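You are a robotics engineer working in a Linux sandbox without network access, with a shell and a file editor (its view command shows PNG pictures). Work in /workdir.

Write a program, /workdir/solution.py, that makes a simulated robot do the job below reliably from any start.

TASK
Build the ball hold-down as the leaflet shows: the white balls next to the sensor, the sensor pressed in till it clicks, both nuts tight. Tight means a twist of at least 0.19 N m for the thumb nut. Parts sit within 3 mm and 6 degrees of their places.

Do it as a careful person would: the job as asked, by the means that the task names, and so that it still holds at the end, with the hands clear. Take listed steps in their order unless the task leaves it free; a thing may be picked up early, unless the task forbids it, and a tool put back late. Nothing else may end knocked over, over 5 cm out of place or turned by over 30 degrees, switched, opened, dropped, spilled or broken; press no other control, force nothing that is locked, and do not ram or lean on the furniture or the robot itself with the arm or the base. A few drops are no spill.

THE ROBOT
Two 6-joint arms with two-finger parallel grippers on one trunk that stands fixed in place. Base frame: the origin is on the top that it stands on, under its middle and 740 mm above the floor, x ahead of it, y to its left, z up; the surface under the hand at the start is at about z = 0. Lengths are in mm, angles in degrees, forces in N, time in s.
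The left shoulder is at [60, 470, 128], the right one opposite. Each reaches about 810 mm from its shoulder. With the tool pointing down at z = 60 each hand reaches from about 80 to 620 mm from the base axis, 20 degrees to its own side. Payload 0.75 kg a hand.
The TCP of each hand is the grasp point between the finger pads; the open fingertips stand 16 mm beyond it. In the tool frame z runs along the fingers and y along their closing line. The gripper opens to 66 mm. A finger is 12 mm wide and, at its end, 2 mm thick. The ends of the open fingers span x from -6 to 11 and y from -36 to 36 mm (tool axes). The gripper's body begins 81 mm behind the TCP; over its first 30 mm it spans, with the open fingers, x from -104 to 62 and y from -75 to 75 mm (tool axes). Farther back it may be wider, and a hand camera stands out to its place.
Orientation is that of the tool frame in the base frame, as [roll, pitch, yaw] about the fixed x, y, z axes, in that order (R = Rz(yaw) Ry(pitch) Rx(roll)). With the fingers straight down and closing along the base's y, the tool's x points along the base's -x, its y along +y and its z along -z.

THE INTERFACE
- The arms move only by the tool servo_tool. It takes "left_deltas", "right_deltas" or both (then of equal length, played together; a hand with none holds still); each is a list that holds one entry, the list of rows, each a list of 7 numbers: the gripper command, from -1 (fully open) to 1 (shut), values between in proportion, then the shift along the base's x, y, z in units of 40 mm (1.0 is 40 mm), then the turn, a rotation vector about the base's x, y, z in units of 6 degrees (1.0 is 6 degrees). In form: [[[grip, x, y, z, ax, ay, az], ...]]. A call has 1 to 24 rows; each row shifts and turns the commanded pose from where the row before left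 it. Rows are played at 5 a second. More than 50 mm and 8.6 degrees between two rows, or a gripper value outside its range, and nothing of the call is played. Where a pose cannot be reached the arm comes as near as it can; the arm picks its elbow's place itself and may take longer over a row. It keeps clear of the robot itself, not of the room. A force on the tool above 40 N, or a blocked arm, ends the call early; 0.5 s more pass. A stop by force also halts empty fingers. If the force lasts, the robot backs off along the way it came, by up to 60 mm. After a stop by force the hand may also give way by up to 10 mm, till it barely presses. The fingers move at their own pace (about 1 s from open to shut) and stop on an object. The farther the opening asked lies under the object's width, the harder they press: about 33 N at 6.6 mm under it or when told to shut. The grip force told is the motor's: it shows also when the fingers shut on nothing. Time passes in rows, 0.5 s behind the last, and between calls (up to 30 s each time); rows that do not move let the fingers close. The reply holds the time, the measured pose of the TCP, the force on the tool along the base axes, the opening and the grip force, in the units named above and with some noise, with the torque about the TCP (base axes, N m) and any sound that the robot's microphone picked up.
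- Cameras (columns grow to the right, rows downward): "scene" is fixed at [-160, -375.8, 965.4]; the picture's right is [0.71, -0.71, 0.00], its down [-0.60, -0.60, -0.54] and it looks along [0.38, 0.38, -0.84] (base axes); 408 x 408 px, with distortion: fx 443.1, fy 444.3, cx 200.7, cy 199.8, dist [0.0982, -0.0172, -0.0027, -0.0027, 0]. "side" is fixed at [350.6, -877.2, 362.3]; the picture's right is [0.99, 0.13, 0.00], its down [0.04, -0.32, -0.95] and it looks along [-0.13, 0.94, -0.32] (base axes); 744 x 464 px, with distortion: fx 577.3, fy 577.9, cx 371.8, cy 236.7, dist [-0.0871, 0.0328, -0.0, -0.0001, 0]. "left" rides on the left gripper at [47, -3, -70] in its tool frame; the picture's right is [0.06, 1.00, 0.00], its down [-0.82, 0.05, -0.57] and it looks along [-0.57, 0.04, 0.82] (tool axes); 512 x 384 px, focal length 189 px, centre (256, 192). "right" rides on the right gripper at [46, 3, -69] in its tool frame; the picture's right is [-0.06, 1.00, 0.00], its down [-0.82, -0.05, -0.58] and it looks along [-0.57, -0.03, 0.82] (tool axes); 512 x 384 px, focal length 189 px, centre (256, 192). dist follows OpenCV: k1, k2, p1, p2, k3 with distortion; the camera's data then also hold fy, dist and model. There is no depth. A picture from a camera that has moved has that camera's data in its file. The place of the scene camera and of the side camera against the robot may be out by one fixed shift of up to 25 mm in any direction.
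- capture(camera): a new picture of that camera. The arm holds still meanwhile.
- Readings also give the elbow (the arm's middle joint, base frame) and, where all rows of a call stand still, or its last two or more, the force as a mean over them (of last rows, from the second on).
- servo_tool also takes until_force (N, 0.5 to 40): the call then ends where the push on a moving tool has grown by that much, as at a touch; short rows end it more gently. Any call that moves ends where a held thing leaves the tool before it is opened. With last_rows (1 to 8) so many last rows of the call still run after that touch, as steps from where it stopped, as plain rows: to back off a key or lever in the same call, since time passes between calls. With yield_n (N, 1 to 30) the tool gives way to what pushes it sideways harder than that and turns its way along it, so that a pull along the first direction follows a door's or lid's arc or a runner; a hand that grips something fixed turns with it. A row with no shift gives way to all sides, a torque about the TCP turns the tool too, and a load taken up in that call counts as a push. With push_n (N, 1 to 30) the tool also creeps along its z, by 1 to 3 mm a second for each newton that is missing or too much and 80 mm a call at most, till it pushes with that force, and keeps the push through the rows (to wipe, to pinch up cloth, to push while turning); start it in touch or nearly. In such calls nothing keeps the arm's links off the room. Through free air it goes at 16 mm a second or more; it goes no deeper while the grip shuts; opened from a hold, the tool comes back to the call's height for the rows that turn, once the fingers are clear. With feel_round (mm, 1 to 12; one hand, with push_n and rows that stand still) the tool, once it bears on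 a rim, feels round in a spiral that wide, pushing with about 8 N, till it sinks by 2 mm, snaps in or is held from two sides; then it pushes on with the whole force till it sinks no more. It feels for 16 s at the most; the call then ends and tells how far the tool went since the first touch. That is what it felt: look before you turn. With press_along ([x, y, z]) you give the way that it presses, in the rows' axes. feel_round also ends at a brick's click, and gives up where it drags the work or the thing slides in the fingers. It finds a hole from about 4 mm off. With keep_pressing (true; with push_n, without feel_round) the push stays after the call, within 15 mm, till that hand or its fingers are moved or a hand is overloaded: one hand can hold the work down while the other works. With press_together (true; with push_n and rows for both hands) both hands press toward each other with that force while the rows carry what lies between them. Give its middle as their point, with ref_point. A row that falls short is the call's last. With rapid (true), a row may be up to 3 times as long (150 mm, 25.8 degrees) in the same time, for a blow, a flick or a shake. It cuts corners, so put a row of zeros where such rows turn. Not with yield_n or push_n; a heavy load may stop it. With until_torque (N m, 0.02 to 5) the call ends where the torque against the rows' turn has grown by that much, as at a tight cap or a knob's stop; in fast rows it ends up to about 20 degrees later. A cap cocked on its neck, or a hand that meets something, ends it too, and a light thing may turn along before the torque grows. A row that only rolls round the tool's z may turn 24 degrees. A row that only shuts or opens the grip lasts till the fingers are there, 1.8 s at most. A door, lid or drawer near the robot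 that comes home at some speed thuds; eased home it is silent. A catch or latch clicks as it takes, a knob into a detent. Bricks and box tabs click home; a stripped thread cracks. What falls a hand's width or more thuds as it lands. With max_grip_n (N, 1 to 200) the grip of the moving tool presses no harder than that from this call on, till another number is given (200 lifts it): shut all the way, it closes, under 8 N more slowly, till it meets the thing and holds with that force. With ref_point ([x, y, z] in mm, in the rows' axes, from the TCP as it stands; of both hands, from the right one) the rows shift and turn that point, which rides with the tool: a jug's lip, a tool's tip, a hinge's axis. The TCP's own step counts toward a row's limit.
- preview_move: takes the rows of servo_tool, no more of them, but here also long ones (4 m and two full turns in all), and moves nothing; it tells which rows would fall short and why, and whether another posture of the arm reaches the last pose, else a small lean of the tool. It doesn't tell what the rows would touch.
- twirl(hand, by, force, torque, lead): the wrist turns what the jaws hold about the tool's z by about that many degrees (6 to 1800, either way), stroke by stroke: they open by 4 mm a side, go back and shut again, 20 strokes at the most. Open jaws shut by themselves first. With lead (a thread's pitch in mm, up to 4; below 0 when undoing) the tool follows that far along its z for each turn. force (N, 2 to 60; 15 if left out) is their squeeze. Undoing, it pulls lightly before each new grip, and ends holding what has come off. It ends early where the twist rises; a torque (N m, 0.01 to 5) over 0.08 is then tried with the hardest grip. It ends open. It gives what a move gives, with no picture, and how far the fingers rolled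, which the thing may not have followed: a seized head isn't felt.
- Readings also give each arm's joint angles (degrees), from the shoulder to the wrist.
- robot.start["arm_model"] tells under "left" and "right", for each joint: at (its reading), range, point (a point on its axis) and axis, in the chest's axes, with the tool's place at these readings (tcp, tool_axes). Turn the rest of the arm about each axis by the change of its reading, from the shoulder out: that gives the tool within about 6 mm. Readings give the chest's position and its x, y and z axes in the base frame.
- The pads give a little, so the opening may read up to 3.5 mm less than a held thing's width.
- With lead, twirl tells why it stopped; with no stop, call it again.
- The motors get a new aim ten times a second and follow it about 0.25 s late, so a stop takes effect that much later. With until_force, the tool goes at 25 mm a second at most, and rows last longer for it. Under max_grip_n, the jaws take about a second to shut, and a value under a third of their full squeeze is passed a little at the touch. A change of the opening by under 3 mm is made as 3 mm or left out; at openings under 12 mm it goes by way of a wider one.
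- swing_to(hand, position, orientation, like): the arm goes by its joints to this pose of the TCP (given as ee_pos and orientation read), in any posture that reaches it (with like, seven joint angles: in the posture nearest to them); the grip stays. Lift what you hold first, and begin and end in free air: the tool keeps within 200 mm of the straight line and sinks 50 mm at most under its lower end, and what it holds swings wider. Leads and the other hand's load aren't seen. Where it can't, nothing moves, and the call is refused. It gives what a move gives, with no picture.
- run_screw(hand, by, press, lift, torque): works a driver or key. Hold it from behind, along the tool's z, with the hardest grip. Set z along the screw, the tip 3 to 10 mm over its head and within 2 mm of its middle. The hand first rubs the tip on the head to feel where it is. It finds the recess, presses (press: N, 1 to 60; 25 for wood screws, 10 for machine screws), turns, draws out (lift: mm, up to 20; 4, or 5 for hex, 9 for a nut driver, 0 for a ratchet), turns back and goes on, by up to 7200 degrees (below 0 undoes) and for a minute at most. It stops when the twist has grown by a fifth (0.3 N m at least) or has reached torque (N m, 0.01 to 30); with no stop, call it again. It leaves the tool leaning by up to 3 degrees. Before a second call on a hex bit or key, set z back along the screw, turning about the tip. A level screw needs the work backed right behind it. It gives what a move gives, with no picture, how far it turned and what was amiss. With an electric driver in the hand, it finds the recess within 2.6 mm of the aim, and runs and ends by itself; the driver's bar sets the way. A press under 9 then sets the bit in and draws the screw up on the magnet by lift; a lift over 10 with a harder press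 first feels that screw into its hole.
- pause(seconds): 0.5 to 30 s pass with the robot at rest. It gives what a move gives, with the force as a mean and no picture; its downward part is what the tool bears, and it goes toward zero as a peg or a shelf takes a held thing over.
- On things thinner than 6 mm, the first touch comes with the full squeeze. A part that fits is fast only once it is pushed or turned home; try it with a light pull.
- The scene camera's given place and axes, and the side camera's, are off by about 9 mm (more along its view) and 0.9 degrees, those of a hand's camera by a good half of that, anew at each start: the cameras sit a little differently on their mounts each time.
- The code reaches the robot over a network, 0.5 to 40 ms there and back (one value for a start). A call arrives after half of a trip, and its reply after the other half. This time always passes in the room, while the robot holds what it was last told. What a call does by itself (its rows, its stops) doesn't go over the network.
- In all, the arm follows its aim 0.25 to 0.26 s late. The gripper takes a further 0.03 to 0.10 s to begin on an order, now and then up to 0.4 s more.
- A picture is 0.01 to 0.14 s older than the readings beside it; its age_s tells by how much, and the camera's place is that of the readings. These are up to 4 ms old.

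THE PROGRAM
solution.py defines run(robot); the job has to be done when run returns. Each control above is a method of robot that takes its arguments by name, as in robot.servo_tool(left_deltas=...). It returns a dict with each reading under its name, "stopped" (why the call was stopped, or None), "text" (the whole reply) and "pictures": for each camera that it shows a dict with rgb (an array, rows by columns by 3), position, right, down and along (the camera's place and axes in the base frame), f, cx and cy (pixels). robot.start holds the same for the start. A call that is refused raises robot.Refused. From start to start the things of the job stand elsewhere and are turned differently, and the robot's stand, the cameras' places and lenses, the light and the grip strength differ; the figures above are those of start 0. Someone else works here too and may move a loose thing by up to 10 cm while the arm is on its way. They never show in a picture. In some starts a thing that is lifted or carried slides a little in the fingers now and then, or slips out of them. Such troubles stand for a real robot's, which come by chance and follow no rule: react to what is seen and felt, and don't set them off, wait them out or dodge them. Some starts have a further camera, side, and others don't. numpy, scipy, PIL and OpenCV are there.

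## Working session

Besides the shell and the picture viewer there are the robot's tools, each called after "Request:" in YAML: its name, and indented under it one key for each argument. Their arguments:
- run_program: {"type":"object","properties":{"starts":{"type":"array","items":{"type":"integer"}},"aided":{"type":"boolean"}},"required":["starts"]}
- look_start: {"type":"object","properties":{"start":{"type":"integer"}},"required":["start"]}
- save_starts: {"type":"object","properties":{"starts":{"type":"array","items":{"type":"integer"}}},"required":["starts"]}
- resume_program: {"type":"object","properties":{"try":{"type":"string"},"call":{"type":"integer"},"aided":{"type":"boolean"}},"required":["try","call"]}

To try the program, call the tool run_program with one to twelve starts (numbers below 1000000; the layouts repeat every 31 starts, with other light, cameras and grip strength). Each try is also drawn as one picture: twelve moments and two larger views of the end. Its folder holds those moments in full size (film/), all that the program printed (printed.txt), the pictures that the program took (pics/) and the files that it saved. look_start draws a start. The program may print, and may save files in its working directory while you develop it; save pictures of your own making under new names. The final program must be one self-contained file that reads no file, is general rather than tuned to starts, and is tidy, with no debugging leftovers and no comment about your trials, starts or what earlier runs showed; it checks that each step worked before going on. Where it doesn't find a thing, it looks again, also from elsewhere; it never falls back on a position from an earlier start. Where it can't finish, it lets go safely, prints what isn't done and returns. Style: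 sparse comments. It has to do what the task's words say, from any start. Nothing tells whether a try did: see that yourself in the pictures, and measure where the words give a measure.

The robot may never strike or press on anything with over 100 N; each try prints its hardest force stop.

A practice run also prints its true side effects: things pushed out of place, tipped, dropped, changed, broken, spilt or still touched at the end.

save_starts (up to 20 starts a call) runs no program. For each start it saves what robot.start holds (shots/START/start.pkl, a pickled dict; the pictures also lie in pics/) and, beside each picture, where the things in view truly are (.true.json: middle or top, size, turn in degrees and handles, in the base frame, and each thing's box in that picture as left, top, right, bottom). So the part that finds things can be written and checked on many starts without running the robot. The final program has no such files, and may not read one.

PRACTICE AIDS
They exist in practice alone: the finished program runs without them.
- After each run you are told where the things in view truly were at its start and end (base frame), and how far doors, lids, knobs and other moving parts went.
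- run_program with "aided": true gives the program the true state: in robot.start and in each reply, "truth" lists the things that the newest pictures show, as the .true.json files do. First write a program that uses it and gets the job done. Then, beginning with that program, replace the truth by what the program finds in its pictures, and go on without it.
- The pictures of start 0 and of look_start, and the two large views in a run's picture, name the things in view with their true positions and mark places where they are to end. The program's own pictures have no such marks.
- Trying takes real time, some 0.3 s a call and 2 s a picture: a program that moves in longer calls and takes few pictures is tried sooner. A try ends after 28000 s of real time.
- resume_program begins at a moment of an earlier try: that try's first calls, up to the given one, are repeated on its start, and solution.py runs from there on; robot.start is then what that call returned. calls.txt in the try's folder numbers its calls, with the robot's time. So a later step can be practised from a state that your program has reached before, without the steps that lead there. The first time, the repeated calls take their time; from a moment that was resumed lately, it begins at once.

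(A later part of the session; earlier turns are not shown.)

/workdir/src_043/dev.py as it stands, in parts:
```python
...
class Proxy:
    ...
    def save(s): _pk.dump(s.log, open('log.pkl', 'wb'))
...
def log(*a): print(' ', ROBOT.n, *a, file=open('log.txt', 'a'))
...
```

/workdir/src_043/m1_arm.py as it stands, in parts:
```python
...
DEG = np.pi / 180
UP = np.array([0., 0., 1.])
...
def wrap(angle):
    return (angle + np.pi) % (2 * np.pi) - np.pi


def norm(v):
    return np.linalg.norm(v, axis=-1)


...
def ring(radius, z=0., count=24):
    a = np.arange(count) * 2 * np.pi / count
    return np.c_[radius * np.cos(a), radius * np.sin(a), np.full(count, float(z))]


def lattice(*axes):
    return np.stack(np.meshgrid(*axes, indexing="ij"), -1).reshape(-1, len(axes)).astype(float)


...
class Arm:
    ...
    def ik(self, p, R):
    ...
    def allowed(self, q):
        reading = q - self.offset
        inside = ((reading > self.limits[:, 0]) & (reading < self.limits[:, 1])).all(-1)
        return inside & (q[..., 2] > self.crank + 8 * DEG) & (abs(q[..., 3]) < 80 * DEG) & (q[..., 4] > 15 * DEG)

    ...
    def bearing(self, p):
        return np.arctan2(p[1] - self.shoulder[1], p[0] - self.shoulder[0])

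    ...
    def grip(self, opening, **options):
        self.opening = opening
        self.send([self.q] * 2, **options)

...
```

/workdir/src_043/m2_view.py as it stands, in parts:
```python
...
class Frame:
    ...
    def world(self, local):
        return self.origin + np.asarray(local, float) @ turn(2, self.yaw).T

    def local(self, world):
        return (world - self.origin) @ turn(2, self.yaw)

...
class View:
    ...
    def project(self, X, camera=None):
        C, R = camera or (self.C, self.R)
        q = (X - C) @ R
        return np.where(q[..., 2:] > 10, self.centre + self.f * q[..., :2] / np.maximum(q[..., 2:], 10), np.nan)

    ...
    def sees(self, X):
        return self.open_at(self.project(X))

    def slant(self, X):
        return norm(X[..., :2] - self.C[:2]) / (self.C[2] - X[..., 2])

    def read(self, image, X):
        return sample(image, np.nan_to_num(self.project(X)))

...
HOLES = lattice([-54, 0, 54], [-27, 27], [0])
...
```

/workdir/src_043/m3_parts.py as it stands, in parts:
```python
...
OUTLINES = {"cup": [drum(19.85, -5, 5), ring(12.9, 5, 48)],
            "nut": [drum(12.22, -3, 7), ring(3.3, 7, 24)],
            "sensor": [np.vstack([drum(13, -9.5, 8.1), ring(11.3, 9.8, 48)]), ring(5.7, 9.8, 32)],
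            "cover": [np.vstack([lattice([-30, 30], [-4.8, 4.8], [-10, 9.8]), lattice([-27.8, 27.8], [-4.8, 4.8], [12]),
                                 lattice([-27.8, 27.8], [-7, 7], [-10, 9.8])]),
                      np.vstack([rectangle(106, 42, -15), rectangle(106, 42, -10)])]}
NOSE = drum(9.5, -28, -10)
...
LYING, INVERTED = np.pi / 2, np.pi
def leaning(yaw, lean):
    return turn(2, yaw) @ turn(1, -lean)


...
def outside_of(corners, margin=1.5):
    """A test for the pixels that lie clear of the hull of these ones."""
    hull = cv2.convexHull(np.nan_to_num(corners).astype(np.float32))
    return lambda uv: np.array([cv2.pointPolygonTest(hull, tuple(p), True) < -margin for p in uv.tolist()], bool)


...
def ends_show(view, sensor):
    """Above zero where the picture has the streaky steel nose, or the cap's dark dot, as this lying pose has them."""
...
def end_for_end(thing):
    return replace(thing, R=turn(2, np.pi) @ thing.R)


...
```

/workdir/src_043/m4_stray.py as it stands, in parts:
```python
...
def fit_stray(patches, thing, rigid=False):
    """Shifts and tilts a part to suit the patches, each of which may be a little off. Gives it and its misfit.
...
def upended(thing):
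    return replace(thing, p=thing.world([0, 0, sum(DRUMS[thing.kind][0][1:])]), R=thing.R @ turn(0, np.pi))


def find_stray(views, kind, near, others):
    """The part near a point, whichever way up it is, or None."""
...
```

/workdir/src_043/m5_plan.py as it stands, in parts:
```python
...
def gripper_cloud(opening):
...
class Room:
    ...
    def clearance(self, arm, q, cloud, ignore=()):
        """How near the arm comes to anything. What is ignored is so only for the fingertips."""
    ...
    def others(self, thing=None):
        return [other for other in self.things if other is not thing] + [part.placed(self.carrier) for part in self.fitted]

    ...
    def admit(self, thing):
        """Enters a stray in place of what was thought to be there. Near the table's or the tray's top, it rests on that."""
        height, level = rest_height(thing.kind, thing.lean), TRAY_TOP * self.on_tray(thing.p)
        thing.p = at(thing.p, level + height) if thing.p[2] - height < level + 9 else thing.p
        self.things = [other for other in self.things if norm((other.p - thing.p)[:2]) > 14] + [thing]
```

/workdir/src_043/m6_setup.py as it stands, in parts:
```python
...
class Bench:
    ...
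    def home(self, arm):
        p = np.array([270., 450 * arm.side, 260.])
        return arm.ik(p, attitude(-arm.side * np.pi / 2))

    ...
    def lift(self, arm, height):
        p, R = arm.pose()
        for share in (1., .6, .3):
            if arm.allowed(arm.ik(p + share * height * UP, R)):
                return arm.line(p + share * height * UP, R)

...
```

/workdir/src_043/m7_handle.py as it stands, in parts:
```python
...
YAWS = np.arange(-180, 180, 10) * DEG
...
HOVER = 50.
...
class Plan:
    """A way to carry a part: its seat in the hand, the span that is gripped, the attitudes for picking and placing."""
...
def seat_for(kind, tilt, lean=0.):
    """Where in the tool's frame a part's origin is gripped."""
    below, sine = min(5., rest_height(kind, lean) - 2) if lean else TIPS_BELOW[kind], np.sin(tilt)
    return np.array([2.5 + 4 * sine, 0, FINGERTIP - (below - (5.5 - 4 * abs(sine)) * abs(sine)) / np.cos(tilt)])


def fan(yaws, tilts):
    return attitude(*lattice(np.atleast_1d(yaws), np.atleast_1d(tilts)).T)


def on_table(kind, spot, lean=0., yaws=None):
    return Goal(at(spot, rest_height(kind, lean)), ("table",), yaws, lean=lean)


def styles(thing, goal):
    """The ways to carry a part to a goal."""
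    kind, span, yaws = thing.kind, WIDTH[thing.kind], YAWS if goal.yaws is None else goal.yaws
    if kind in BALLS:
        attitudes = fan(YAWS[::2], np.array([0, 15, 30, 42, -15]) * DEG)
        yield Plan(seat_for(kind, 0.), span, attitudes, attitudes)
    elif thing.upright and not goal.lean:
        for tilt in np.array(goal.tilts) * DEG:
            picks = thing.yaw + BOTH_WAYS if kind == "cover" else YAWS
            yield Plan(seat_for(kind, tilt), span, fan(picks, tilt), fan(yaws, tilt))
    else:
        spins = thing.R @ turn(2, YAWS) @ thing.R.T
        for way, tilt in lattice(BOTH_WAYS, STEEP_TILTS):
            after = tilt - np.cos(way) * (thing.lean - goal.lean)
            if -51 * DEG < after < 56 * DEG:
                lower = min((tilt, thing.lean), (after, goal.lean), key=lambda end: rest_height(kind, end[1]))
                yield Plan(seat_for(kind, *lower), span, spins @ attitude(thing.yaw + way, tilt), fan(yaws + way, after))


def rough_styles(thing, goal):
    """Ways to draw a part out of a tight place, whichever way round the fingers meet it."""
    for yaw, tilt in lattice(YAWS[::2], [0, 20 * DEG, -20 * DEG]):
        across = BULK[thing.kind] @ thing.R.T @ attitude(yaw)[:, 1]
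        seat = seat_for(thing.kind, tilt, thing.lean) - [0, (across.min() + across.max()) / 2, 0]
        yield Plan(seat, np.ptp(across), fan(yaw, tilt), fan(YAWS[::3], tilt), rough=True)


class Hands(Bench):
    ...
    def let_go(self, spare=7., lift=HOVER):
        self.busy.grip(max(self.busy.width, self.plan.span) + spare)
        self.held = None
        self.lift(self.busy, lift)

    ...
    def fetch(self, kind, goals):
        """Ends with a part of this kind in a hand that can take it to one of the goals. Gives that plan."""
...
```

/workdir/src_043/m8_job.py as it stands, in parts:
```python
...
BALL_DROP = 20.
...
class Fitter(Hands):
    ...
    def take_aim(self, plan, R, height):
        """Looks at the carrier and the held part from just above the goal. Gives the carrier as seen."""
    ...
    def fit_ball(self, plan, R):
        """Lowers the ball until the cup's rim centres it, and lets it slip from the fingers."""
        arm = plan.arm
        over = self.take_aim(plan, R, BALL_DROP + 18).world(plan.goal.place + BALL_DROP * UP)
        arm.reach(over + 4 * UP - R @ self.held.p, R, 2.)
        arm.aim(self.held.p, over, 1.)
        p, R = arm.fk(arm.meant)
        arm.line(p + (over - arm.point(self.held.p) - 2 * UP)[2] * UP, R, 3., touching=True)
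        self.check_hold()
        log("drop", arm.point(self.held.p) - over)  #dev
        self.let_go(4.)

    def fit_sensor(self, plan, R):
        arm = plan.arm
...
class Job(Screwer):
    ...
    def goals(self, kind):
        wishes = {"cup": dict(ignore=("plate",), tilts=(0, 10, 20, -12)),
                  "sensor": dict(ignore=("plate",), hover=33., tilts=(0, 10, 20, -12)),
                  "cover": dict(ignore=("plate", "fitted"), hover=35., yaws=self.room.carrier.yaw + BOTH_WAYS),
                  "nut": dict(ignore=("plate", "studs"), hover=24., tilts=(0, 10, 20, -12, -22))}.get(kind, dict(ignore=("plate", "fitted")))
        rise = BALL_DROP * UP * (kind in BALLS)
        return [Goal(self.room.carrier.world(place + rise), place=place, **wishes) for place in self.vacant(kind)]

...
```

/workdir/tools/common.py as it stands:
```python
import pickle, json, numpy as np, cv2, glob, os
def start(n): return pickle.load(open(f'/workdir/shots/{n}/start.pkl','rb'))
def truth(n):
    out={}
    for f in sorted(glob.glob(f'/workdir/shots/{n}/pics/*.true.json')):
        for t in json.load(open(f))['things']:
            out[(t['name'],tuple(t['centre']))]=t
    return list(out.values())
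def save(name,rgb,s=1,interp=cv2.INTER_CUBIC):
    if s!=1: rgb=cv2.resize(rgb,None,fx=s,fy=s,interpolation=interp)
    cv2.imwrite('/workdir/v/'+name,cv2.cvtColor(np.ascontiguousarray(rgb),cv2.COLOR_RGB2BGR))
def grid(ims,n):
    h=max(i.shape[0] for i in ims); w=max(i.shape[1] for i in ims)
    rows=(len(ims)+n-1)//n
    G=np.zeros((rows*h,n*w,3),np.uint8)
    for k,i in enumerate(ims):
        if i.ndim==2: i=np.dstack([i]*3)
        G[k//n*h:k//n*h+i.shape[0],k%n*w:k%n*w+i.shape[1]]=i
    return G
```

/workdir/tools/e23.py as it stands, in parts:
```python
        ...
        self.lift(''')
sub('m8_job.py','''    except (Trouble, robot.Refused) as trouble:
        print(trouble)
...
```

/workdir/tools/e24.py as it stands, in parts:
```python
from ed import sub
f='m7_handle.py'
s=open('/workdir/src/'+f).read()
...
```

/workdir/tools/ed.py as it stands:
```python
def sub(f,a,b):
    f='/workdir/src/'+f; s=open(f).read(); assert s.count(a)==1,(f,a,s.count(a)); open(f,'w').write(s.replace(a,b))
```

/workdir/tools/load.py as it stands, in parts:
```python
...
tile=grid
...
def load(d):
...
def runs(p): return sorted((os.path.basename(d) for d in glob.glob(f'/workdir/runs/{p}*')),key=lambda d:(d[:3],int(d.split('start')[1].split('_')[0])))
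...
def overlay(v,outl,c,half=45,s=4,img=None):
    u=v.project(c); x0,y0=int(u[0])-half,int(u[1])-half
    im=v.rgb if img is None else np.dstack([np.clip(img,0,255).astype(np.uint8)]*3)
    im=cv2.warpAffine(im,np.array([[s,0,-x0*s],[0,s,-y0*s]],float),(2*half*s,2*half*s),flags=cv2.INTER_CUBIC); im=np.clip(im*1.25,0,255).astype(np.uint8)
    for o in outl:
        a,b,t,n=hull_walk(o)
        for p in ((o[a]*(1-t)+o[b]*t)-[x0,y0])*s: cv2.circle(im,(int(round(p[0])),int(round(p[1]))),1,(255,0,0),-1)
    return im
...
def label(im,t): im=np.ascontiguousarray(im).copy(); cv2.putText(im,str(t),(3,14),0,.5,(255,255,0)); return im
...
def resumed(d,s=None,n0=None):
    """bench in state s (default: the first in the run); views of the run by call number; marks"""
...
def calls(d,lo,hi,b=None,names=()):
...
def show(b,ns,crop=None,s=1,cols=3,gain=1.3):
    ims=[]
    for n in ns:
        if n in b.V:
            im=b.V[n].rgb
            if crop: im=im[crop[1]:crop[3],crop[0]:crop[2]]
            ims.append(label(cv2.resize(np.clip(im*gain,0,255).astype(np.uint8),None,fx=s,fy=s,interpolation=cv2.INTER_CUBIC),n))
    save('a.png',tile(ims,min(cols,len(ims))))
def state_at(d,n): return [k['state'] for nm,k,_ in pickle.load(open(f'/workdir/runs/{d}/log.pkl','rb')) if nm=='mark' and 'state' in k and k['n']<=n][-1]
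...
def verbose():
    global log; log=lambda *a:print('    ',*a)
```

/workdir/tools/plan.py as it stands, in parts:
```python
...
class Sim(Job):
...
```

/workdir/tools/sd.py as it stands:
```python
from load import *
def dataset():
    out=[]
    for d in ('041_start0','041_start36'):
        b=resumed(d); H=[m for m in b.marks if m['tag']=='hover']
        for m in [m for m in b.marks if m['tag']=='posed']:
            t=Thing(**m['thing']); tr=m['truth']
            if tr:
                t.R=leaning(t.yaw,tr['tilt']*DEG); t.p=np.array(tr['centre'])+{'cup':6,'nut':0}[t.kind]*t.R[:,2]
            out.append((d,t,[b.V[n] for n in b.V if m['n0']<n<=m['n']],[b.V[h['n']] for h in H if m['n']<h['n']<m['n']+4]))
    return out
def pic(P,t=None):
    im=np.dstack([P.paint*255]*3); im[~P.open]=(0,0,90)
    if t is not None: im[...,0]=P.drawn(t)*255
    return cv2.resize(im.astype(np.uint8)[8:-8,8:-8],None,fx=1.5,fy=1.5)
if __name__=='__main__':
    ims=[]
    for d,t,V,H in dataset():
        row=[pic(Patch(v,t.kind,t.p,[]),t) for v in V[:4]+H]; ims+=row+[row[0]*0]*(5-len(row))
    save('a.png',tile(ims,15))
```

Request:
run_program:
  starts: [85]

```text
start 85: the program ran to its end; ended at 3 s after 115 calls; force stops 0; side effects: none; picture: runs/044_start85/film.png
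truly, at the start (base frame, mm): ball carrier middle [298.0, 10.0, 31.0], turned -82.0 degrees; ball cup middle [435.0, -77.0, 11.0], turned 135.0 degrees; ball cup middle [282.0, 307.0, 11.0], turned -95.0 degrees; ball cup middle [309.0, 209.0, 11.0], turned 114.0 degrees; ball cup middle [116.0, 59.0, 11.0], turned 23.0 degrees; ball cup middle [162.0, 138.0, 11.0], turned -11.0 degrees; ball cup middle [163.0, 343.0, 11.0], turned 42.0 degrees; steel ball middle [336.0, -304.0, 13.0], turned 7.0 degrees; steel ball middle [174.0, -83.0, 13.0], turned 9.0 degrees; steel ball middle [285.0, -337.0, 25.0], turned 31.0 degrees; steel ball middle [153.0, -253.0, 13.0], turned -101.0 degrees; nylon ball middle [271.0, -162.0, 13.0], turned 6.0 degrees; nylon ball middle [135.0, -364.0, 13.0], turned -63.0 degrees; ball cover middle [481.0, 298.0, 14.0], turned 175.0 degrees; thumb nut middle [400.0, -181.0, 7.0], turned 93.0 degrees; thumb nut middle [448.0, -305.0, 7.0], turned 162.0 degrees
truly, at the end (base frame, mm): ball carrier middle [298.0, 10.0, 31.0], turned -82.0 degrees; ball cup middle [435.0, -77.0, 11.0], turned 135.0 degrees; ball cup middle [282.0, 307.0, 11.0], turned -95.0 degrees; ball cup middle [309.0, 209.0, 11.0], turned 114.0 degrees; ball cup middle [116.0, 59.0, 11.0], turned 23.0 degrees; ball cup middle [162.0, 138.0, 11.0], turned -11.0 degrees; ball cup middle [163.0, 343.0, 11.0], turned 42.0 degrees; steel ball middle [336.0, -304.0, 13.0], turned 7.0 degrees; steel ball middle [174.0, -83.0, 13.0], turned 9.0 degrees; steel ball middle [285.0, -337.0, 25.0], turned 31.0 degrees; steel ball middle [153.0, -253.0, 13.0], turned -101.0 degrees; nylon ball middle [271.0, -162.0, 13.0], turned 6.0 degrees; nylon ball middle [135.0,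 -364.0, 13.0], turned -63.0 degrees; ball cover middle [481.0, 298.0, 14.0], turned 175.0 degrees; thumb nut middle [400.0, -181.0, 7.0], turned 93.0 degrees; thumb nut middle [448.0, -305.0, 7.0], turned 162.0 degrees
115 -42 X  -3 X   6 X   6 o   6 o   6 o   6 X  -3
115 -36 X  -3 X  11 X  21 o  21 o  21 X  10 X  -3
115 -30   .   X  -1 X  11 o  17 o  11 X  -1   .  
115 -24   .     .     .   o   7   .     .     .  
115 -18   .     .     .     .     .     .     .  
115  24   .     .     .     .     .     .     .  
115  30   .   X  -3   .     .     .   X  -3   .  
115  36   .   X  -3   .     .     .   X  -3   .  
115  42 X  -3 X  -2   .     .     .   o  -2 X  -3
128 -42 X   5 X   6 o   6 o   6 o   6 o   6 X   5
128 -36 X  -3 X  21 o  21 o  21 o  21 o  21 X  -3
128 -30 X  -3 X   9 o  24 o  30 o  24 o   9 X  -3
128 -24   .   X  -2 o  15 o  20 o  15 o  -2   .  
128 -18   .     .     .     .     .     .     .  
128  24   .     .     .     .     .     .     .  
128  30   .   X  -3   .     .     .   o  -3   .  
128  36 X  -3 X  -3   .     .     .   o  -3 X  -3
128  42 X  -3 X  -2   .     .     .   o  -2 X  -3
145 -42 X   6 o   6 o   6 o   6 o   6 o   6 o   6
145 -36 X  10 o  21 o  21 o  21 o  21 o  21 o  10
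145 -30 X   1 o  24 o  35 o  35 o  35 o  24 o   1
145 -24 X  -3 o  13 o  32 o  37 o  32 o  12 o  -3
145 -18   .   X   2 o  23 o  28 o  23 o   2   .  
145  24 X  -3 o  -3 o  -3   .   o  -3 o  -3 X  -3
145  30 X  -3 o  -3   .     .     .   o  -3 o  -3
145  36 X  -3 o  -2   .     .     .   o  -2 o  -3
145  42 X  -2 o  12   .     .     .   o  12 o  -2
```

```bash
cd /workdir/tools; cat > q4.py <<'E'
from load import *
d='043_start87'
b=resumed(d,state_at(d,250)); calls(d,243,262,b)
print(b.held and b.held.p, b.room.carrier.world(HOLES[4:]))
show(b,[n for n in range(236,262) if n in b.V][-4:],crop=(156,130,356,330),s=2.2,cols=4)
E
python q4.py; grep drop ../runs/043_start87/log.txt
```

```text
243 capture left
      tag=sits kind=white middle=1.86 bright=1.95
244 l 14 tips [270.4 452.2 242.2] tilt 0 F [1.0, -0.1, 1.6] w 29.3  
245 r 11 tips [ 138.2 -291.8   55.1] tilt 15 F [0.4, 0.5, 1.6] w 66.0  
246 capture right
      tag=close kind=white upright=True p=[ 133.54 -292.94   13.58] was=[ 133.42 -292.65   12.5 ] support=1.0
247 r 12 tips [ 132.9 -294.3   57.9] tilt 15 F [-0.2, 0.4, -0.5] w 66.0  
248 capture right
      tag=close kind=white upright=True p=[ 133.29 -292.25   13.35] was=[ 133.45 -292.22   12.5 ] support=1.0
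      tag=level kind=white doubts=[0.59 6.26] count=2
249 r 4 tips [ 131.7 -292.5   29.7] tilt 15 F [0.2, 0.0, 0.5] w 38.1  
250 r 3 tips [ 131.7 -290.6    6.6] tilt 15 F [-0.3, -0.3, 0.8] w 38.1  
251 r 2 tips [ 131.9 -292.5    7.4] tilt 15 F [1.4, 2.1, -1.3] w 38.1  
252 r 1 tips [ 132.3 -293.4    7.1] tilt 15 F [1.2, 0.6, -0.6] w 23.1  
253 r 4 tips [ 132.  -293.6   57.2] tilt 15 F [0.7, -0.6, -1.2] w 23.1  
      tag=fetched kind=white arm=right place=[ 54. -27.  -3.]
254 r 16 tips [217.8 177.9  91.3] tilt 41 F [-0.9, -2.9, 0.0] w 23.1  
255 r 4 tips [218.5 180.3  56.3] tilt 42 F [0.2, -0.2, 0.5] w 23.1  
256 capture right
257 r 3 tips [217.3 180.4  41.1] tilt 42 F [-0.4, -0.2, 0.8] w 23.1  
258 r 4 tips [217.9 180.5  38.8] tilt 42 F [-0.1, -0.9, 3.7] w 23.1  
259 r 1 tips [218.  180.3  38.5] tilt 42 F [-1.1, -1.7, 3.2] w 24.9  
260 r 5 tips [217.9 178.7  89.1] tilt 42 F [0.3, 1.5, -1.1] w 24.9  
261 capture right
      tag=sits kind=white middle=0.21 bright=0.23
      tag=trouble text=the white ball is not seen in its place
262 r 2 tips [218.4 177.   87.3] tilt 42 F [1.1, 4.8, -1.1] w 24.9  
[ 3.3   0.   10.38] [[215.9  177.77  26.  ]
 [222.1  124.12  26.  ]]
  173 drop [-1.3 -0.3 -1.4]
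  189 drop [ 1.2  0.1 -1.6]
  206 drop [ 0.7 -0.1 -0.2]
  223 drop [0.1 1.3 2.9]
  240 drop [ 0.4  0.1 -1.3]
  258 drop [ 0.6 -0.1  0.5]
```

View /workdir/v/a.png

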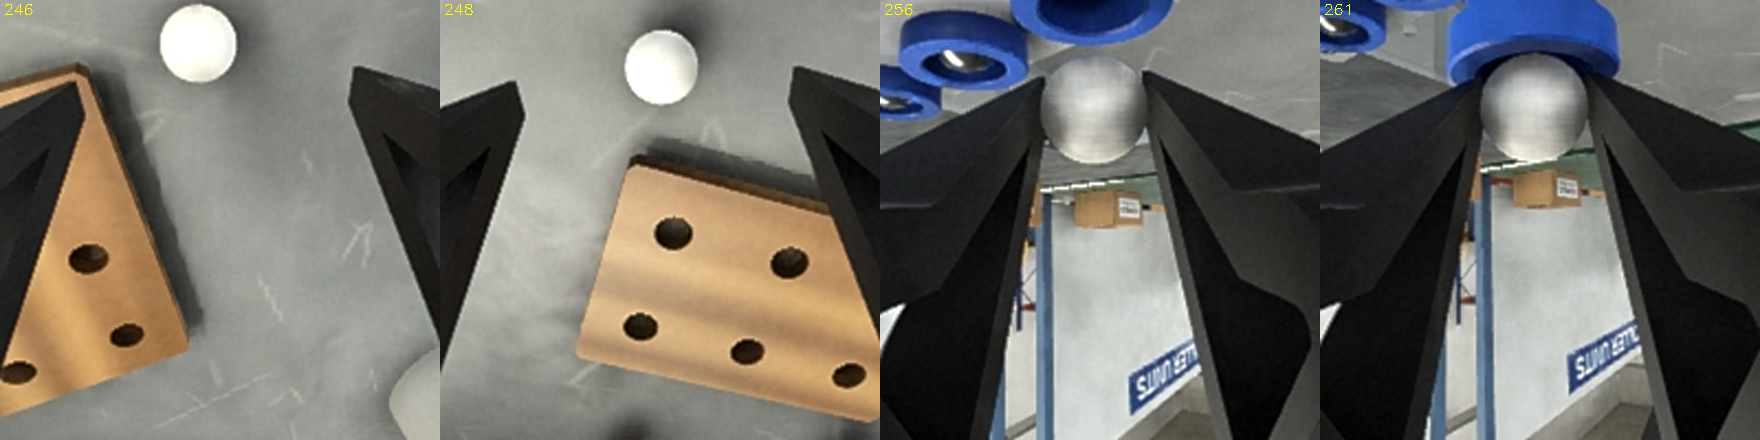

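```bash
cd /workdir/tools; cat > e1.py <<'E'
from ed import sub
sub('m8_job.py','''        """Lowers the ball until the cup's rim centres it, and lets it slip from the fingers."""
        arm = plan.arm
        over = self.take_aim(plan, R, BALL_DROP + 18).world(plan.goal.place + BALL_DROP * UP)
''','''        """Lowers the ball into the cup's mouth and lets it slip. Slanted fingers stay higher, or they jam in the bore."""
        arm, height = plan.arm, BALL_DROP + 6 * norm(R[:2, 2])
        over = self.take_aim(plan, R, height + 18).world(plan.goal.place + height * UP)
''')
sub('m8_job.py','''  #dev
        self.let_go(4.)
''','''  #dev
        arm.grip(plan.span + 4)
        if arm.width < plan.span + 1.5:
            arm.grip(0.)
            self.lift(arm, 5.)
            arm.grip(plan.span + 4)
        self.held = None
        self.lift(arm, HOVER)
''')
sub('m7_handle.py','''        attitudes = fan(YAWS[::2], np.array([0, 15, 30, 42, -15]) * DEG)
        yield Plan(seat_for(kind, 0.), span, attitudes, attitudes)
''','''        tilts = np.array([0, 15, 30, 42, -15, -30]) * DEG
        yield Plan(seat_for(kind, 0.), span, fan(YAWS[::2], tilts), fan(YAWS[::2], tilts[:-1]))
''')
E
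python e1.py; cat > q5.py <<'E'
from plan import *
d='043_start88'
b=resumed(d,state_at(d,280))
print(b.room.leaflet.origin,b.room.leaflet.yaw/DEG,b.room.box_fronts)
t=[t for t in b.room.things if t.kind=='sensor'][0]; print(t.p,t.yaw/DEG,t.lean/DEG,b.room.leaflet.local(t.p),t.stray,t.doubtful)
arm=b.arms[1]; print('bearing',arm.bearing(t.p)/DEG,norm(t.p-arm.shoulder))
for name,ways in(('styles',styles),('rough',rough_styles)):
  for st in ways(t,on_table('sensor',[300,-300],t.lean)):
    out=[]
    for R in st.picks:
        q=arm.ik(t.p-R@st.seat+np.array([50,12,0])[:,None]*UP,np.array([R]*3))
        if arm.allowed(q).all(): out.append(round(float(b.room.clearance(arm,q,gripper_cloud(st.span+7),(t,'table')).min())))
    if out: print(name,'%.0f'%st.span,(np.arccos(-st.picks[0][2,2])/DEG).round(),(st.picks[0][:,2]).round(2),sorted(out)[-3:])
show(b,[n for n in range(262,300) if n in b.V][:6],s=.8)
E
python q5.py; grep -E "relay|examined|TROUBLE" ../runs/043_start88/log.txt | cut -c1-220
```

```text
[514. -72.   0.] 0.0 {1: np.float64(612.0), -1: np.float64(628.0)}
[ 539.72 -300.28   13.  ] 19.758649202304543 90.0 [  25.72 -228.28   13.  ] True True
bearing 19.486841053856562 521.8636514156237
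styles 26 160.0 [-0.32 -0.12  0.94] [-105, -94, -81]
styles 26 180.0 [0. 0. 1.] [-72, -60, -54]
styles 26 160.0 [0.32 0.12 0.94] [-40, -36, -26]
styles 26 140.0 [0.6  0.22 0.77] [-19, -16]
styles 26 140.0 [0.6  0.22 0.77] [-19, -16]
styles 26 145.0 [0.54 0.19 0.82] [-19, -17, -16]
styles 26 160.0 [0.32 0.12 0.94] [-22, -20, -17]
styles 26 180.0 [0. 0. 1.] [-45, -37, -34]
styles 26 160.0 [-0.32 -0.12  0.94] [-73, -71, -70]
rough 32 0.0 [ 0.  0. -1.] [-54]
rough 32 20.0 [-0.34 -0.   -0.94] [-75]
rough 32 20.0 [ 0.34  0.   -0.94] [-24]
rough 33 0.0 [ 0.  0. -1.] [-37]
rough 33 20.0 [-0.26 -0.22 -0.94] [-55]
rough 33 20.0 [ 0.26  0.22 -0.94] [-20]
rough 40 0.0 [ 0.  0. -1.] [-38]
rough 40 20.0 [-0.17 -0.3  -0.94] [-65]
rough 40 20.0 [ 0.17  0.3  -0.94] [-16]
rough 43 0.0 [ 0.  0. -1.] [-49]
rough 43 20.0 [-0.06 -0.34 -0.94] [-82]
rough 43 20.0 [ 0.06  0.34 -0.94] [-26]
rough 41 0.0 [ 0.  0. -1.] [-66]
rough 41 20.0 [ 0.06 -0.34 -0.94] [-70]
rough 41 20.0 [-0.06  0.34 -0.94] [-39]
rough 41 0.0 [ 0.  0. -1.] [-53]
rough 41 20.0 [ 0.17 -0.3  -0.94] [-53]
rough 41 20.0 [-0.17  0.3  -0.94] [-49]
rough 43 0.0 [ 0.  0. -1.] [-47]
rough 43 20.0 [ 0.26 -0.22 -0.94] [-51]
rough 43 20.0 [-0.26  0.22 -0.94] [-48]
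rough 40 0.0 [ 0.  0. -1.] [-56]
rough 40 20.0 [ 0.32 -0.12 -0.94] [-55]
rough 40 20.0 [-0.32  0.12 -0.94] [-56]
rough 32 0.0 [ 0.  0. -1.] [-75]
rough 32 20.0 [ 0.34  0.   -0.94] [-54]
rough 32 20.0 [-0.34  0.   -0.94] [-75]
rough 26 0.0 [ 0.  0. -1.] [-76]
rough 26 20.0 [ 0.32  0.12 -0.94] [-42]
rough 26 20.0 [-0.32 -0.12 -0.94] [-121]
rough 33 0.0 [ 0.  0. -1.] [-68]
rough 33 20.0 [ 0.26  0.22 -0.94] [-39]
rough 33 20.0 [-0.26 -0.22 -0.94] [-101]
rough 40 0.0 [ 0.  0. -1.] [-72]
rough 40 20.0 [ 0.17  0.3  -0.94] [-45]
rough 40 20.0 [-0.17 -0.3  -0.94] [-111]
rough 43 0.0 [ 0.  0. -1.] [-90]
rough 43 20.0 [ 0.06  0.34 -0.94] [-57]
rough 43 20.0 [-0.06 -0.34 -0.94] [-107]
rough 41 0.0 [ 0.  0. -1.] [-65]
rough 41 20.0 [-0.06  0.34 -0.94] [-57]
rough 41 20.0 [ 0.06 -0.34 -0.94] [-69]
rough 41 0.0 [ 0.  0. -1.] [-55]
rough 41 20.0 [-0.17  0.3  -0.94] [-54]
rough 41 20.0 [ 0.17 -0.3  -0.94] [-54]
rough 43 0.0 [ 0.  0. -1.] [-50]
rough 43 20.0 [-0.26  0.22 -0.94] [-52]
rough 43 20.0 [ 0.26 -0.22 -0.94] [-46]
rough 40 0.0 [ 0.  0. -1.] [-53]
rough 40 20.0 [-0.32  0.12 -0.94] [-55]
rough 40 20.0 [ 0.32 -0.12 -0.94] [-41]
  127 relay cup left [166.  388.4  17. ] [230. 180.  17.] 0.0
  258 relay sensor right [ 463.7 -319.7   13. ] [ 470. -420.   28.] 0.0
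  266 TROUBLE the right arm was stopped on its way right [ 474.1 -355.3  103.2] 0.0 stopped in row 22 (right hand): the held thing left the tool; the commanded pose is now the measured one
  279 examined sensor [ 539.7 -298.8   13. ] (array([ 539.7, -300.3,   13. ]), 90, 20) 
  280 TROUBLE the sensor cannot be brought to its place right [ 468.  -306.8  154.9] 66.0 None
  292 examined sensor [ 539.7 -300.3   13. ] (array([ 540.3, -300.2,   13. ]), 90, 18) 
  293 TROUBLE the sensor cannot be brought to its place right [ 436.1 -323.1  204.8] 66.0 None
  305 examined sensor [ 540.3 -300.2   13. ] (array([ 540.2, -298.8,   13. ]), 90, 19) 
  306 TROUBLE the sensor cannot be brought to its place right [ 436.2 -321.3  204.1] 66.0 None
```

View /workdir/v/a.png

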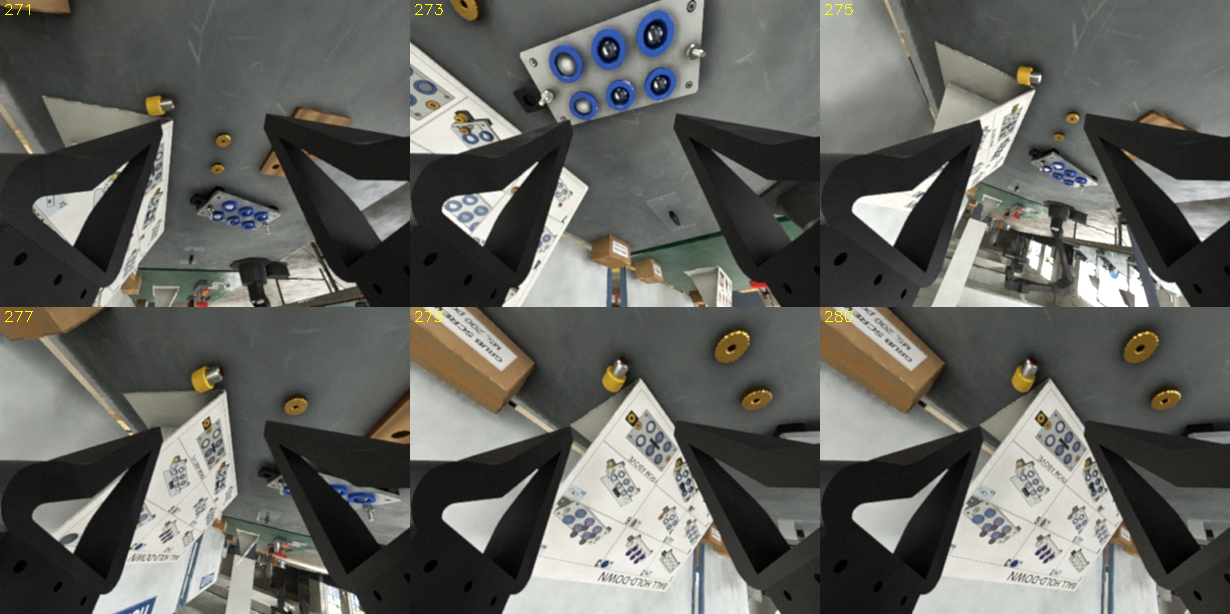

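```bash
cd /workdir/tools; cat ../src/m4_stray.py; cat > q6.py <<'E'
from plan import *
d='043_start88'
b=resumed(d,state_at(d,280))
t=[t for t in b.room.things if t.kind=='sensor'][0]
ns=[n for n in range(262,306) if n in b.V and b.V[n].sees(t.p)][:8]
save('a.png',tile([label(overlay(b.V[n],[b.V[n].project(t.world(OUTLINES['sensor'][0])),b.V[n].project(t.world(NOSE))],t.p,35,4),n) for n in ns],4))
E
python q6.py
```

```text
# ---------------------------------------------------------------- parts that may lie any way up

# How much of the part's colour shows on each drum, and on the discs (radius, end, share) of its two ends.
WALLS = {"cup": (1, 1), "nut": (1, 1), "sensor": (1, .25)}
DISCS = {"cup": [(12.9, 5, .25), (10, -17, 0)], "nut": [(3.3, 7, 0), (3.3, -7, 0)],
         "sensor": [(5.7, 9.8, 0), (9, -28, 0), (6.3, -28, .4)]}
PATCH = grid((-48, 49), (-48, 49), 0, 1)
ANY_WAY_UP = [leaning(yaw, lean * DEG) for lean in range(0, 181, 30)
              for yaw in np.linspace(0, 2 * np.pi, int(1 + 16 * np.sin(lean * DEG)), endpoint=False)]
LEAST_AGREEMENT = {"cup": .6, "nut": .6, "sensor": .52}


def colour_chart(view, kind, X, others):
    """How blue (for a cup) or how yellow the picture is at X, and where no other part of that colour is in the way."""
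    hidden = np.zeros(view.light.shape, np.float32)
    for other in others:
        corners = view.project(other.world(BULK[other.kind] * 1.15))
        if other.kind in DRUMS and (other.kind == "cup") == (kind == "cup") and np.isfinite(corners).all():
            cv2.fillConvexPoly(hidden, cv2.convexHull(np.rint(corners).astype(np.int32)), 1)
    colour, seen = view.chart(-view.warm if kind == "cup" else view.warm, X)
    return colour, seen & (view.chart(hidden, X)[0] == 0)


def blots(view, kind, usable, others):
    """Places that have a kind's colour, though no such part is known to be there."""
    X = ground_below(view, 2.)
    colour, seen = colour_chart(view, kind, X, others)
    seen &= (view.slant(X) < 1.25) & usable(X)
    found = []
    for least in (.35,) if kind == "cup" else (.35, .46):
        count, labels = cv2.connectedComponents(((blur(colour, 1) > least) & seen).astype(np.uint8))
        spots = [X[cells].mean(0) for cells in (labels == i for i in range(1, count)) if 25 < cells.sum() < 1000]
        found += [p for p in spots if all(norm(p - other) > 15 for other in found)]
    return found


class Patch:
    """A picture round a point, a pixel to the millimetre there. paint is 1 where it has a kind's colour."""

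    def __init__(self, view, kind, p, others):
        self.C, self.distance, self.kind = view.C, norm(p - view.C), kind
        self.axes = np.linalg.svd((p - view.C)[None])[2][[1, 2, 0]]
        X, radius = p + PATCH @ self.axes, norm(PATCH)
        colour, self.open = colour_chart(view, kind, X, others)
        self.open &= (view.chart(view.rgb[..., 0], X)[0] < 250) | (colour > .35)
        around = np.percentile((colour * self.open)[radius > 24], 90)
        ground = np.clip(around, .1, .1 if kind == "cup" else .38)
        paint = np.clip((blur(colour, .6) - .85 * ground - .075) / (.18 - .25 * ground), 0, 1) * self.open
        glow = view.chart(abs(view.red), X)[0]
        lit = np.percentile(np.append(glow[(radius < 20) & (paint > .5)], .05), 60)
        paint *= np.clip(glow / lit * 4 - (.6 if kind == "nut" else 1.3), 0, 1)
        paint = cv2.morphologyEx(cv2.morphologyEx(paint, cv2.MORPH_OPEN, disc(1, 1)), cv2.MORPH_CLOSE, disc(15 * ground - 1, 1))
        labels = cv2.connectedComponents((paint > .1).astype(np.uint8))[1]
        self.paint = paint * np.isin(labels, labels[radius < 22])
        self.middle = p + np.average(PATCH, (0, 1), self.paint * (radius < 30) + 1e-9) @ self.axes
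        self.shapes = [drum(r - 1, bottom + .5, top - .5)[::2] for r, bottom, top in DRUMS[kind]]

    def fill(self, canvas, X, share):
        local = (X - self.C) @ self.axes.T
        corners = local[:, 1::-1] * self.distance / np.maximum(abs(local[:, 2:]), 10) - PATCH[0, 0, 0]
        cv2.fillConvexPoly(canvas, cv2.convexHull(np.rint(corners * 16).astype(np.int32)), 255 * share, cv2.LINE_AA, 4)

    def drawn(self, thing):
        canvas, along = np.zeros(self.open.shape, np.uint8), (self.C - thing.p) @ thing.R[:, 2]
        for shape, share in list(zip(self.shapes, WALLS[self.kind]))[::1 if along < DRUMS[self.kind][0][1] else -1]:
            self.fill(canvas, thing.world(shape), share)
        for radius, end, share in DISCS[self.kind]:
            if along / end > 1:
                self.fill(canvas, thing.world(ring(radius - .5, end, 16)), share)
        return canvas * self.open / np.float32(255)

    def misfit(self, thing):
        return blur((self.drawn(thing) - self.paint).astype(np.float32), 1.2)[::2, ::2].ravel()

    def agreement(self, thing):
        drawn = self.drawn(thing)
        near = cv2.dilate((drawn > 0).astype(np.uint8), disc(4, 1))
        return np.minimum(drawn, self.paint).sum() / max((np.maximum(drawn, self.paint) * near).sum(), 150)


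def fit_stray(patches, thing, rigid=False):
    """Shifts and tilts a part to suit the patches, each of which may be a little off. Gives it and its misfit.

    A rigid part only shifts across the line of sight.
    """
    prior = np.r_[np.array([20, 20, 20, 1, 1]) * (1e-4 if rigid else 1), np.full(2 * len(patches), 20 if rigid else .6)]
    nudges = np.r_[.5, .5, .5, .04, .04, np.full(2 * len(patches), .5)]

    def posed(x):
        R = thing.R @ exp_rot([x[3], x[4], 0])
        return [replace(thing, p=thing.p + x[:3] + slip @ patch.axes[:2], R=R) for patch, slip in zip(patches, x[5:].reshape(-1, 2))]

    def misfit(x):
        return np.concatenate([patch.misfit(part) for patch, part in zip(patches, posed(x))] + [.5 * x / prior])

    x = np.zeros(len(prior))
    for _ in range(8):
        error = misfit(x)
        slopes = np.array([misfit(x + step) - error for step in np.diag(nudges)])
        x -= 1.2 * nudges * np.linalg.solve(slopes @ slopes.T, slopes @ error)
    parts = posed(x)
    score = np.median([patch.agreement(part) for patch, part in zip(patches, parts)])
    return replace(parts[0], p=np.mean([part.p for part in parts], axis=0), score=score), norm(misfit(x))


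def upended(thing):
    return replace(thing, p=thing.world([0, 0, sum(DRUMS[thing.kind][0][1:])]), R=thing.R @ turn(0, np.pi))


def find_stray(views, kind, near, others):
    """The part near a point, whichever way up it is, or None."""
    for _ in range(2):
        patches = [Patch(view, kind, near, others) for view in views]
        rays = np.array([(patch.middle - patch.C) / norm(patch.middle - patch.C) for patch in patches])
        across, level = np.eye(3) - rays[:, :, None] * rays[:, None], .01 * np.outer(UP, UP)
        near = np.linalg.solve(across.sum(0) + level, sum(a @ patch.C for a, patch in zip(across, patches)) + level @ near)
    middle = {"cup": -4, "nut": 1, "sensor": 0}[kind]
    starts = sorted((Thing(kind, near - middle * R[:, 2], R, trust=2, stray=True) for R in ANY_WAY_UP),
                    key=lambda thing: sum(norm(patch.misfit(thing)) ** 2 for patch in patches))
    fits = [fit_stray(patches, thing) for thing in starts[:4] + [upended(thing) for thing in starts[:2]]]
    thing, misfit = min(fits, key=lambda fit: fit[1])
    log("   fits", [(round(t.lean / DEG), round(t.yaw / DEG), round(e, 1)) for t, e in fits], "%.2f" % thing.score)  #dev
    for lean, within in ((0., 25), (LYING, 14), (INVERTED, 25)):
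        if abs(thing.lean - lean) < within * DEG:
            thing.R = leaning(thing.yaw, lean)
    if kind == "sensor" and abs(thing.R[2, 2]) < .1:
        thing = max(thing, upended(thing), key=lambda way: sum(ends_show(view, way) for view in views))
        thing.R = leaning(thing.yaw, LYING)
    if kind == "nut" and abs(thing.R[2, 2]) > .8:
        thing = thing if thing.R[2, 2] > 0 else upended(thing)
        collars = [collar_shows(view, fit_standing(view, thing, (8, 5, 3, 2, 1.5), 4., 1)[0]) for view in views]
        thing = upended(thing) if np.mean(collars) > .5 else thing
    return thing if thing.score > LEAST_AGREEMENT[kind] and misfit < 9 * np.sqrt(len(views)) else None
```

View /workdir/v/a.png

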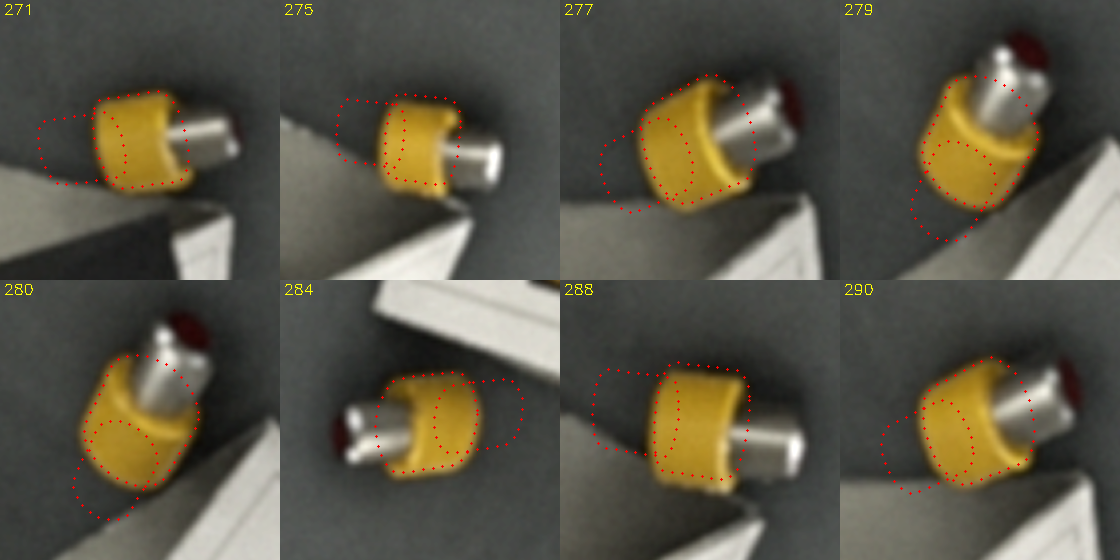

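```bash
cd /workdir/tools; cat > q7.py <<'E'
from plan import *
d='043_start88'
b=resumed(d,state_at(d,280))
t=[t for t in b.room.things if t.kind=='sensor'][0]
def parts(view,sensor):
    out = (view.C - sensor.p) @ sensor.R
    angles, depths = lattice(np.arctan2(out[1], out[0]) + np.linspace(-1.1, 1.1, 9), np.arange(-26, -11, 2)).T
    nose = sensor.world(np.c_[9 * np.cos(angles), 9 * np.sin(angles), depths])
    clear = outside_of(view.project(sensor.world(OUTLINES["sensor"][0])), 1)
    nose = nose[view.sees(nose) & (out[2] < 0 or clear(view.project(nose)))]
    s='n%d '%len(nose)
    if len(nose)>8: s+='std %.2f warm %.2f '%(np.log(view.read(view.light, nose) + .1).std(), (view.read(view.warm, nose) > .3).mean())
    if out[2] > .3 * norm(out):
        dot, cap = (np.median(view.read(view.light, sensor.world(ring(radius, 9.8)))) for radius in (3.5, 8.5)); s+='dot %.2f cap %.2f'%(dot,cap)
    return s+' => %.2f'%ends_show(view,sensor)
for n in (271,275,277,278,279,284,288,290,291,292):
    if n in b.V: print(n,parts(b.V[n],t),'|',parts(b.V[n],upended(t)))
verbose()
for ns in ([275,277,279],):
    f=find_stray([b.V[n] for n in ns],'sensor',t.p,b.room.others(t)); print(f.yaw/DEG,f.lean/DEG)
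E
python q7.py; grep -B3 "279 examined" ../runs/043_start88/log.txt | cut -c1-200
```

```text
271 n63 std 0.12 warm 0.02 dot 1.41 cap 1.38 => -0.05 | n72 std 0.43 warm 0.07  => 0.15
275 n63 std 0.14 warm 0.06  => -0.13 | n72 std 0.56 warm 0.08  => 0.25
277 n59 std 0.18 warm 0.12 dot 1.45 cap 1.02 => -0.20 | n72 std 0.46 warm 0.06  => 0.21
279 n52 std 0.08 warm 0.00 dot 1.72 cap 1.28 => -0.06 | n72 std 0.31 warm 0.07  => 0.03
284 n57 std 0.11 warm 0.04 dot 1.03 cap 0.97 => -0.10 | n72 std 0.40 warm 0.04  => 0.18
288 n66 std 0.19 warm 0.08  => -0.10 | n72 std 0.55 warm 0.04  => 0.33
290 n59 std 0.19 warm 0.12 dot 1.52 cap 0.94 => -0.18 | n72 std 0.43 warm 0.03  => 0.24
292 n52 std 0.10 warm 0.02 dot 1.72 cap 1.13 => -0.08 | n72 std 0.34 warm 0.06  => 0.09
        fits [(103, 17, np.float64(5.5)), (84, -160, np.float64(5.0)), (86, -160, np.float64(4.9)), (103, 18, np.float64(5.5)), (85, -160, np.float64(5.0)), (104, 17, np.float64(5.5))] 0.77
19.651405961779616 90.0
  258 relay sensor right [ 463.7 -319.7   13. ] [ 470. -420.   28.] 0.0
  266 TROUBLE the right arm was stopped on its way right [ 474.1 -355.3  103.2] 0.0 stopped in row 22 (right hand): the held thing left the tool; the commanded pose is now the measured one
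  279    fits [(103, 17, np.float64(5.5)), (85, -160, np.float64(5.0)), (86, -160, np.float64(5.0)), (103, 18, np.float64(5.5)), (85, -160, np.float64(5.0)), (103, 17, np.float64(5.5))] 0.77
  279 examined sensor [ 539.7 -298.8   13. ] (array([ 539.7, -300.3,   13. ]), 90, 20) 
```

```bash
cd /workdir/tools; cat >> q7.py <<'E'
_e=ends_show
def ends_show(v,s):
    r=_e(v,s); print('   ',s.p,round(s.yaw/DEG),round(s.lean/DEG),r); return r
import load
load.ends_show=ends_show
f=find_stray([b.V[n] for n in ns],'sensor',t.p,b.room.others(t)); print(f.yaw/DEG,f.lean/DEG)
E
python q7.py | tail -9
```

```text
19.651405961779616 90.0
        fits [(103, 17, np.float64(5.5)), (84, -160, np.float64(5.0)), (86, -160, np.float64(4.9)), (103, 18, np.float64(5.5)), (85, -160, np.float64(5.0)), (104, 17, np.float64(5.5))] 0.77
    [ 539.25 -300.62   17.37] -160 90 0.16640114016003077
    [ 539.25 -300.62   17.37] -160 90 0.03300646172629462
    [ 539.25 -300.62   17.37] -160 90 -0.31250981595781113
    [ 539.53 -300.52   17.37] 20 90 0.06496186614036559
    [ 539.53 -300.52   17.37] 20 90 0.09248235881328581
    [ 539.53 -300.52   17.37] 20 90 -0.016903392374515547
19.651405961779616 90.0
```

```bash
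cd /workdir/tools; cat ex1.py | head -40; cat sd2.py | head -50
```

```text
from load import *
verbose()
def pic(pa,f):
    im=np.dstack([pa.paint*255,pa.drawn(f)*255 if f else pa.paint*0,~pa.open*120]).astype(np.uint8); return cv2.resize(im,(194,194),interpolation=cv2.INTER_NEAREST)
def case(d,n,kind,near):
    b=resumed(d,state_at(d,n)); ns=[i for i in b.V if i<=n][-3:]; vs=[b.V[i] for i in ns]; near=np.array(near,float)
    others=[t for t in b.room.others() if norm((t.p-near)[:2])>20]
    f=find_stray(vs,kind,near,others); ims=[]
    for v in vs:
        pa=Patch(v,kind,near,others); X=near+PATCH@pa.axes
        rgb=np.dstack([v.chart(v.rgb[...,i],X)[0] for i in range(3)]); ims+=[cv2.resize(np.clip(rgb*1.25,0,255).astype(np.uint8),(194,194)),cv2.resize(np.dstack([np.clip(v.chart(v.warm,X)[0]*330,0,255).astype(np.uint8)]*3),(194,194)),pic(pa,f)]
    return ims
if __name__=='__main__':
    ims=case('042_start9',489,'nut',(159,-184,13))+case('042_start9',508,'nut',(159,-184,13))+case('042_start3',480,'nut',(326,-396,10))
    save('a.png',tile(ims,9))
from sd import *
import sys
import itertools
rng=np.random.default_rng(0); ims=[]
if len(sys.argv)>1: verbose()
for d,t,V,H in dataset():
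    for c in ([0,1,2],[2,3,4],[1]):
        t0=time.time(); vs=[V[i] for i in c]; f=find_stray(vs,t.kind,t.p+rng.normal(0,5,3),[]) or Thing(t.kind,t.p*0,np.eye(3))
        print(t.kind,round(t.lean/DEG),c,'axis err %.0f'%(np.arccos(np.clip(f.R[:,2]@t.R[:,2],-1,1))/DEG),(f.p-t.p).round(1),'score %.2f'%f.score,'%.1fs'%(time.time()-t0),end=' | ')
        if c[0]==0: ims+=[pic(Patch(v,t.kind,f.p,[]),f) for v in vs]
    print()
save('a.png',tile(ims,12))
```

```bash
cd /workdir/tools; cat > e1.py <<'E'
from ed import sub
sub('m4_stray.py','''        thing = max(thing, upended(thing), key=lambda way: sum(ends_show(view, way) for view in views))
        thing.R = leaning(thing.yaw, LYING)
''','''        seen = [fit_stray([patch], thing, True)[0] for patch in patches]
        if sum(ends_show(view, end_for_end(part)) - ends_show(view, part) for view, part in zip(views, seen)) > 0:
            thing = end_for_end(thing)
''')
sub('m7_handle.py','''lattice(YAWS[::2], [0, 20 * DEG, -20 * DEG])''','''lattice(YAWS[::2], np.array([0, 20, 40, -25]) * DEG)''')
E
python e1.py; cat > q8.py <<'E'
from plan import *
# all lying sensors of the set-up views, and the examined ones
import itertools
bad=0;tot=0
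for d in runs('043')+runs('038')[:6]:
    try: b=resumed(d)
    except Exception: continue
    ts=[t for t in b.room.things if t.kind=='sensor' and not t.upright]
    if not ts: continue
    t=ts[0]; vs=[v for n,v in b.V.items() if n<48 and v.sees(t.p) and v.slant(t.p)<.9 and norm(v.C-t.p)<330]
    res=[]
    for c in list(itertools.combinations(vs,3))[:40:10]:
        f=find_stray(list(c),'sensor',t.p,b.room.others(t)); res.append(f and (round(f.lean/DEG),round(wrap(f.yaw-t.yaw)/DEG)))
    print(d,len(vs),res)
d='043_start88'
b=resumed(d,state_at(d,280)); t=[t for t in b.room.things if t.kind=='sensor'][0]
for ns in ([275,277,279],[288,290,292],[301,303,305]):
    f=find_stray([b.V[n] for n in ns],'sensor',t.p,b.room.others(t)); print(f.yaw/DEG,f.lean/DEG)
b.room.admit(f); b.room.things=[x for x in b.room.things if x is not t]
Sim.clear_doubts=lambda s,k:None
import load; load.log=lambda *a:print('    ',*a)
b.held=None;b.__class__=Sim; b.picks=0; b.tilts=[]
for a in b.arms: a.q=a.meant=b.home(a)
t0=time.time()
try: p=b.fetch('sensor',b.goals('sensor')); print('ok',b.tilts,p.cost)
except Trouble as e: print('FAIL',e)
print(time.time()-t0)
for st in rough_styles(f,None):
    R=st.picks[0]; arm=b.arms[1]; q=arm.ik(f.p-R@st.seat+np.array([50,12,0])[:,None]*UP,np.array([R]*3))
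    if arm.allowed(q).all():
        c=b.room.clearance(arm,q,gripper_cloud(st.span+7),(f,'table')).min()
        if c>-12: print('%.0f'%st.span,R[:,2],round(c))
E
python q8.py
```

```text
043_start82 0 []
043_start83 0 []
043_start85 1 []
043_start87 0 []
043_start88 0 []
043_start89 1 []
043_start91 1 []
043_start93 0 []
043_start97 0 []
043_start104 0 []
043_start105 0 []
043_start119 0 []
038_start52 0 []
038_start53 0 []
038_start54 0 []
038_start55 1 []
038_start56 0 []
038_start57 0 []
-160.34859403822037 90.0
-161.74711584857738 90.0
-161.01626337091605 90.0
FAIL no plan
10.799458265304565
41 [ 0.32  0.56 -0.77] -11
```

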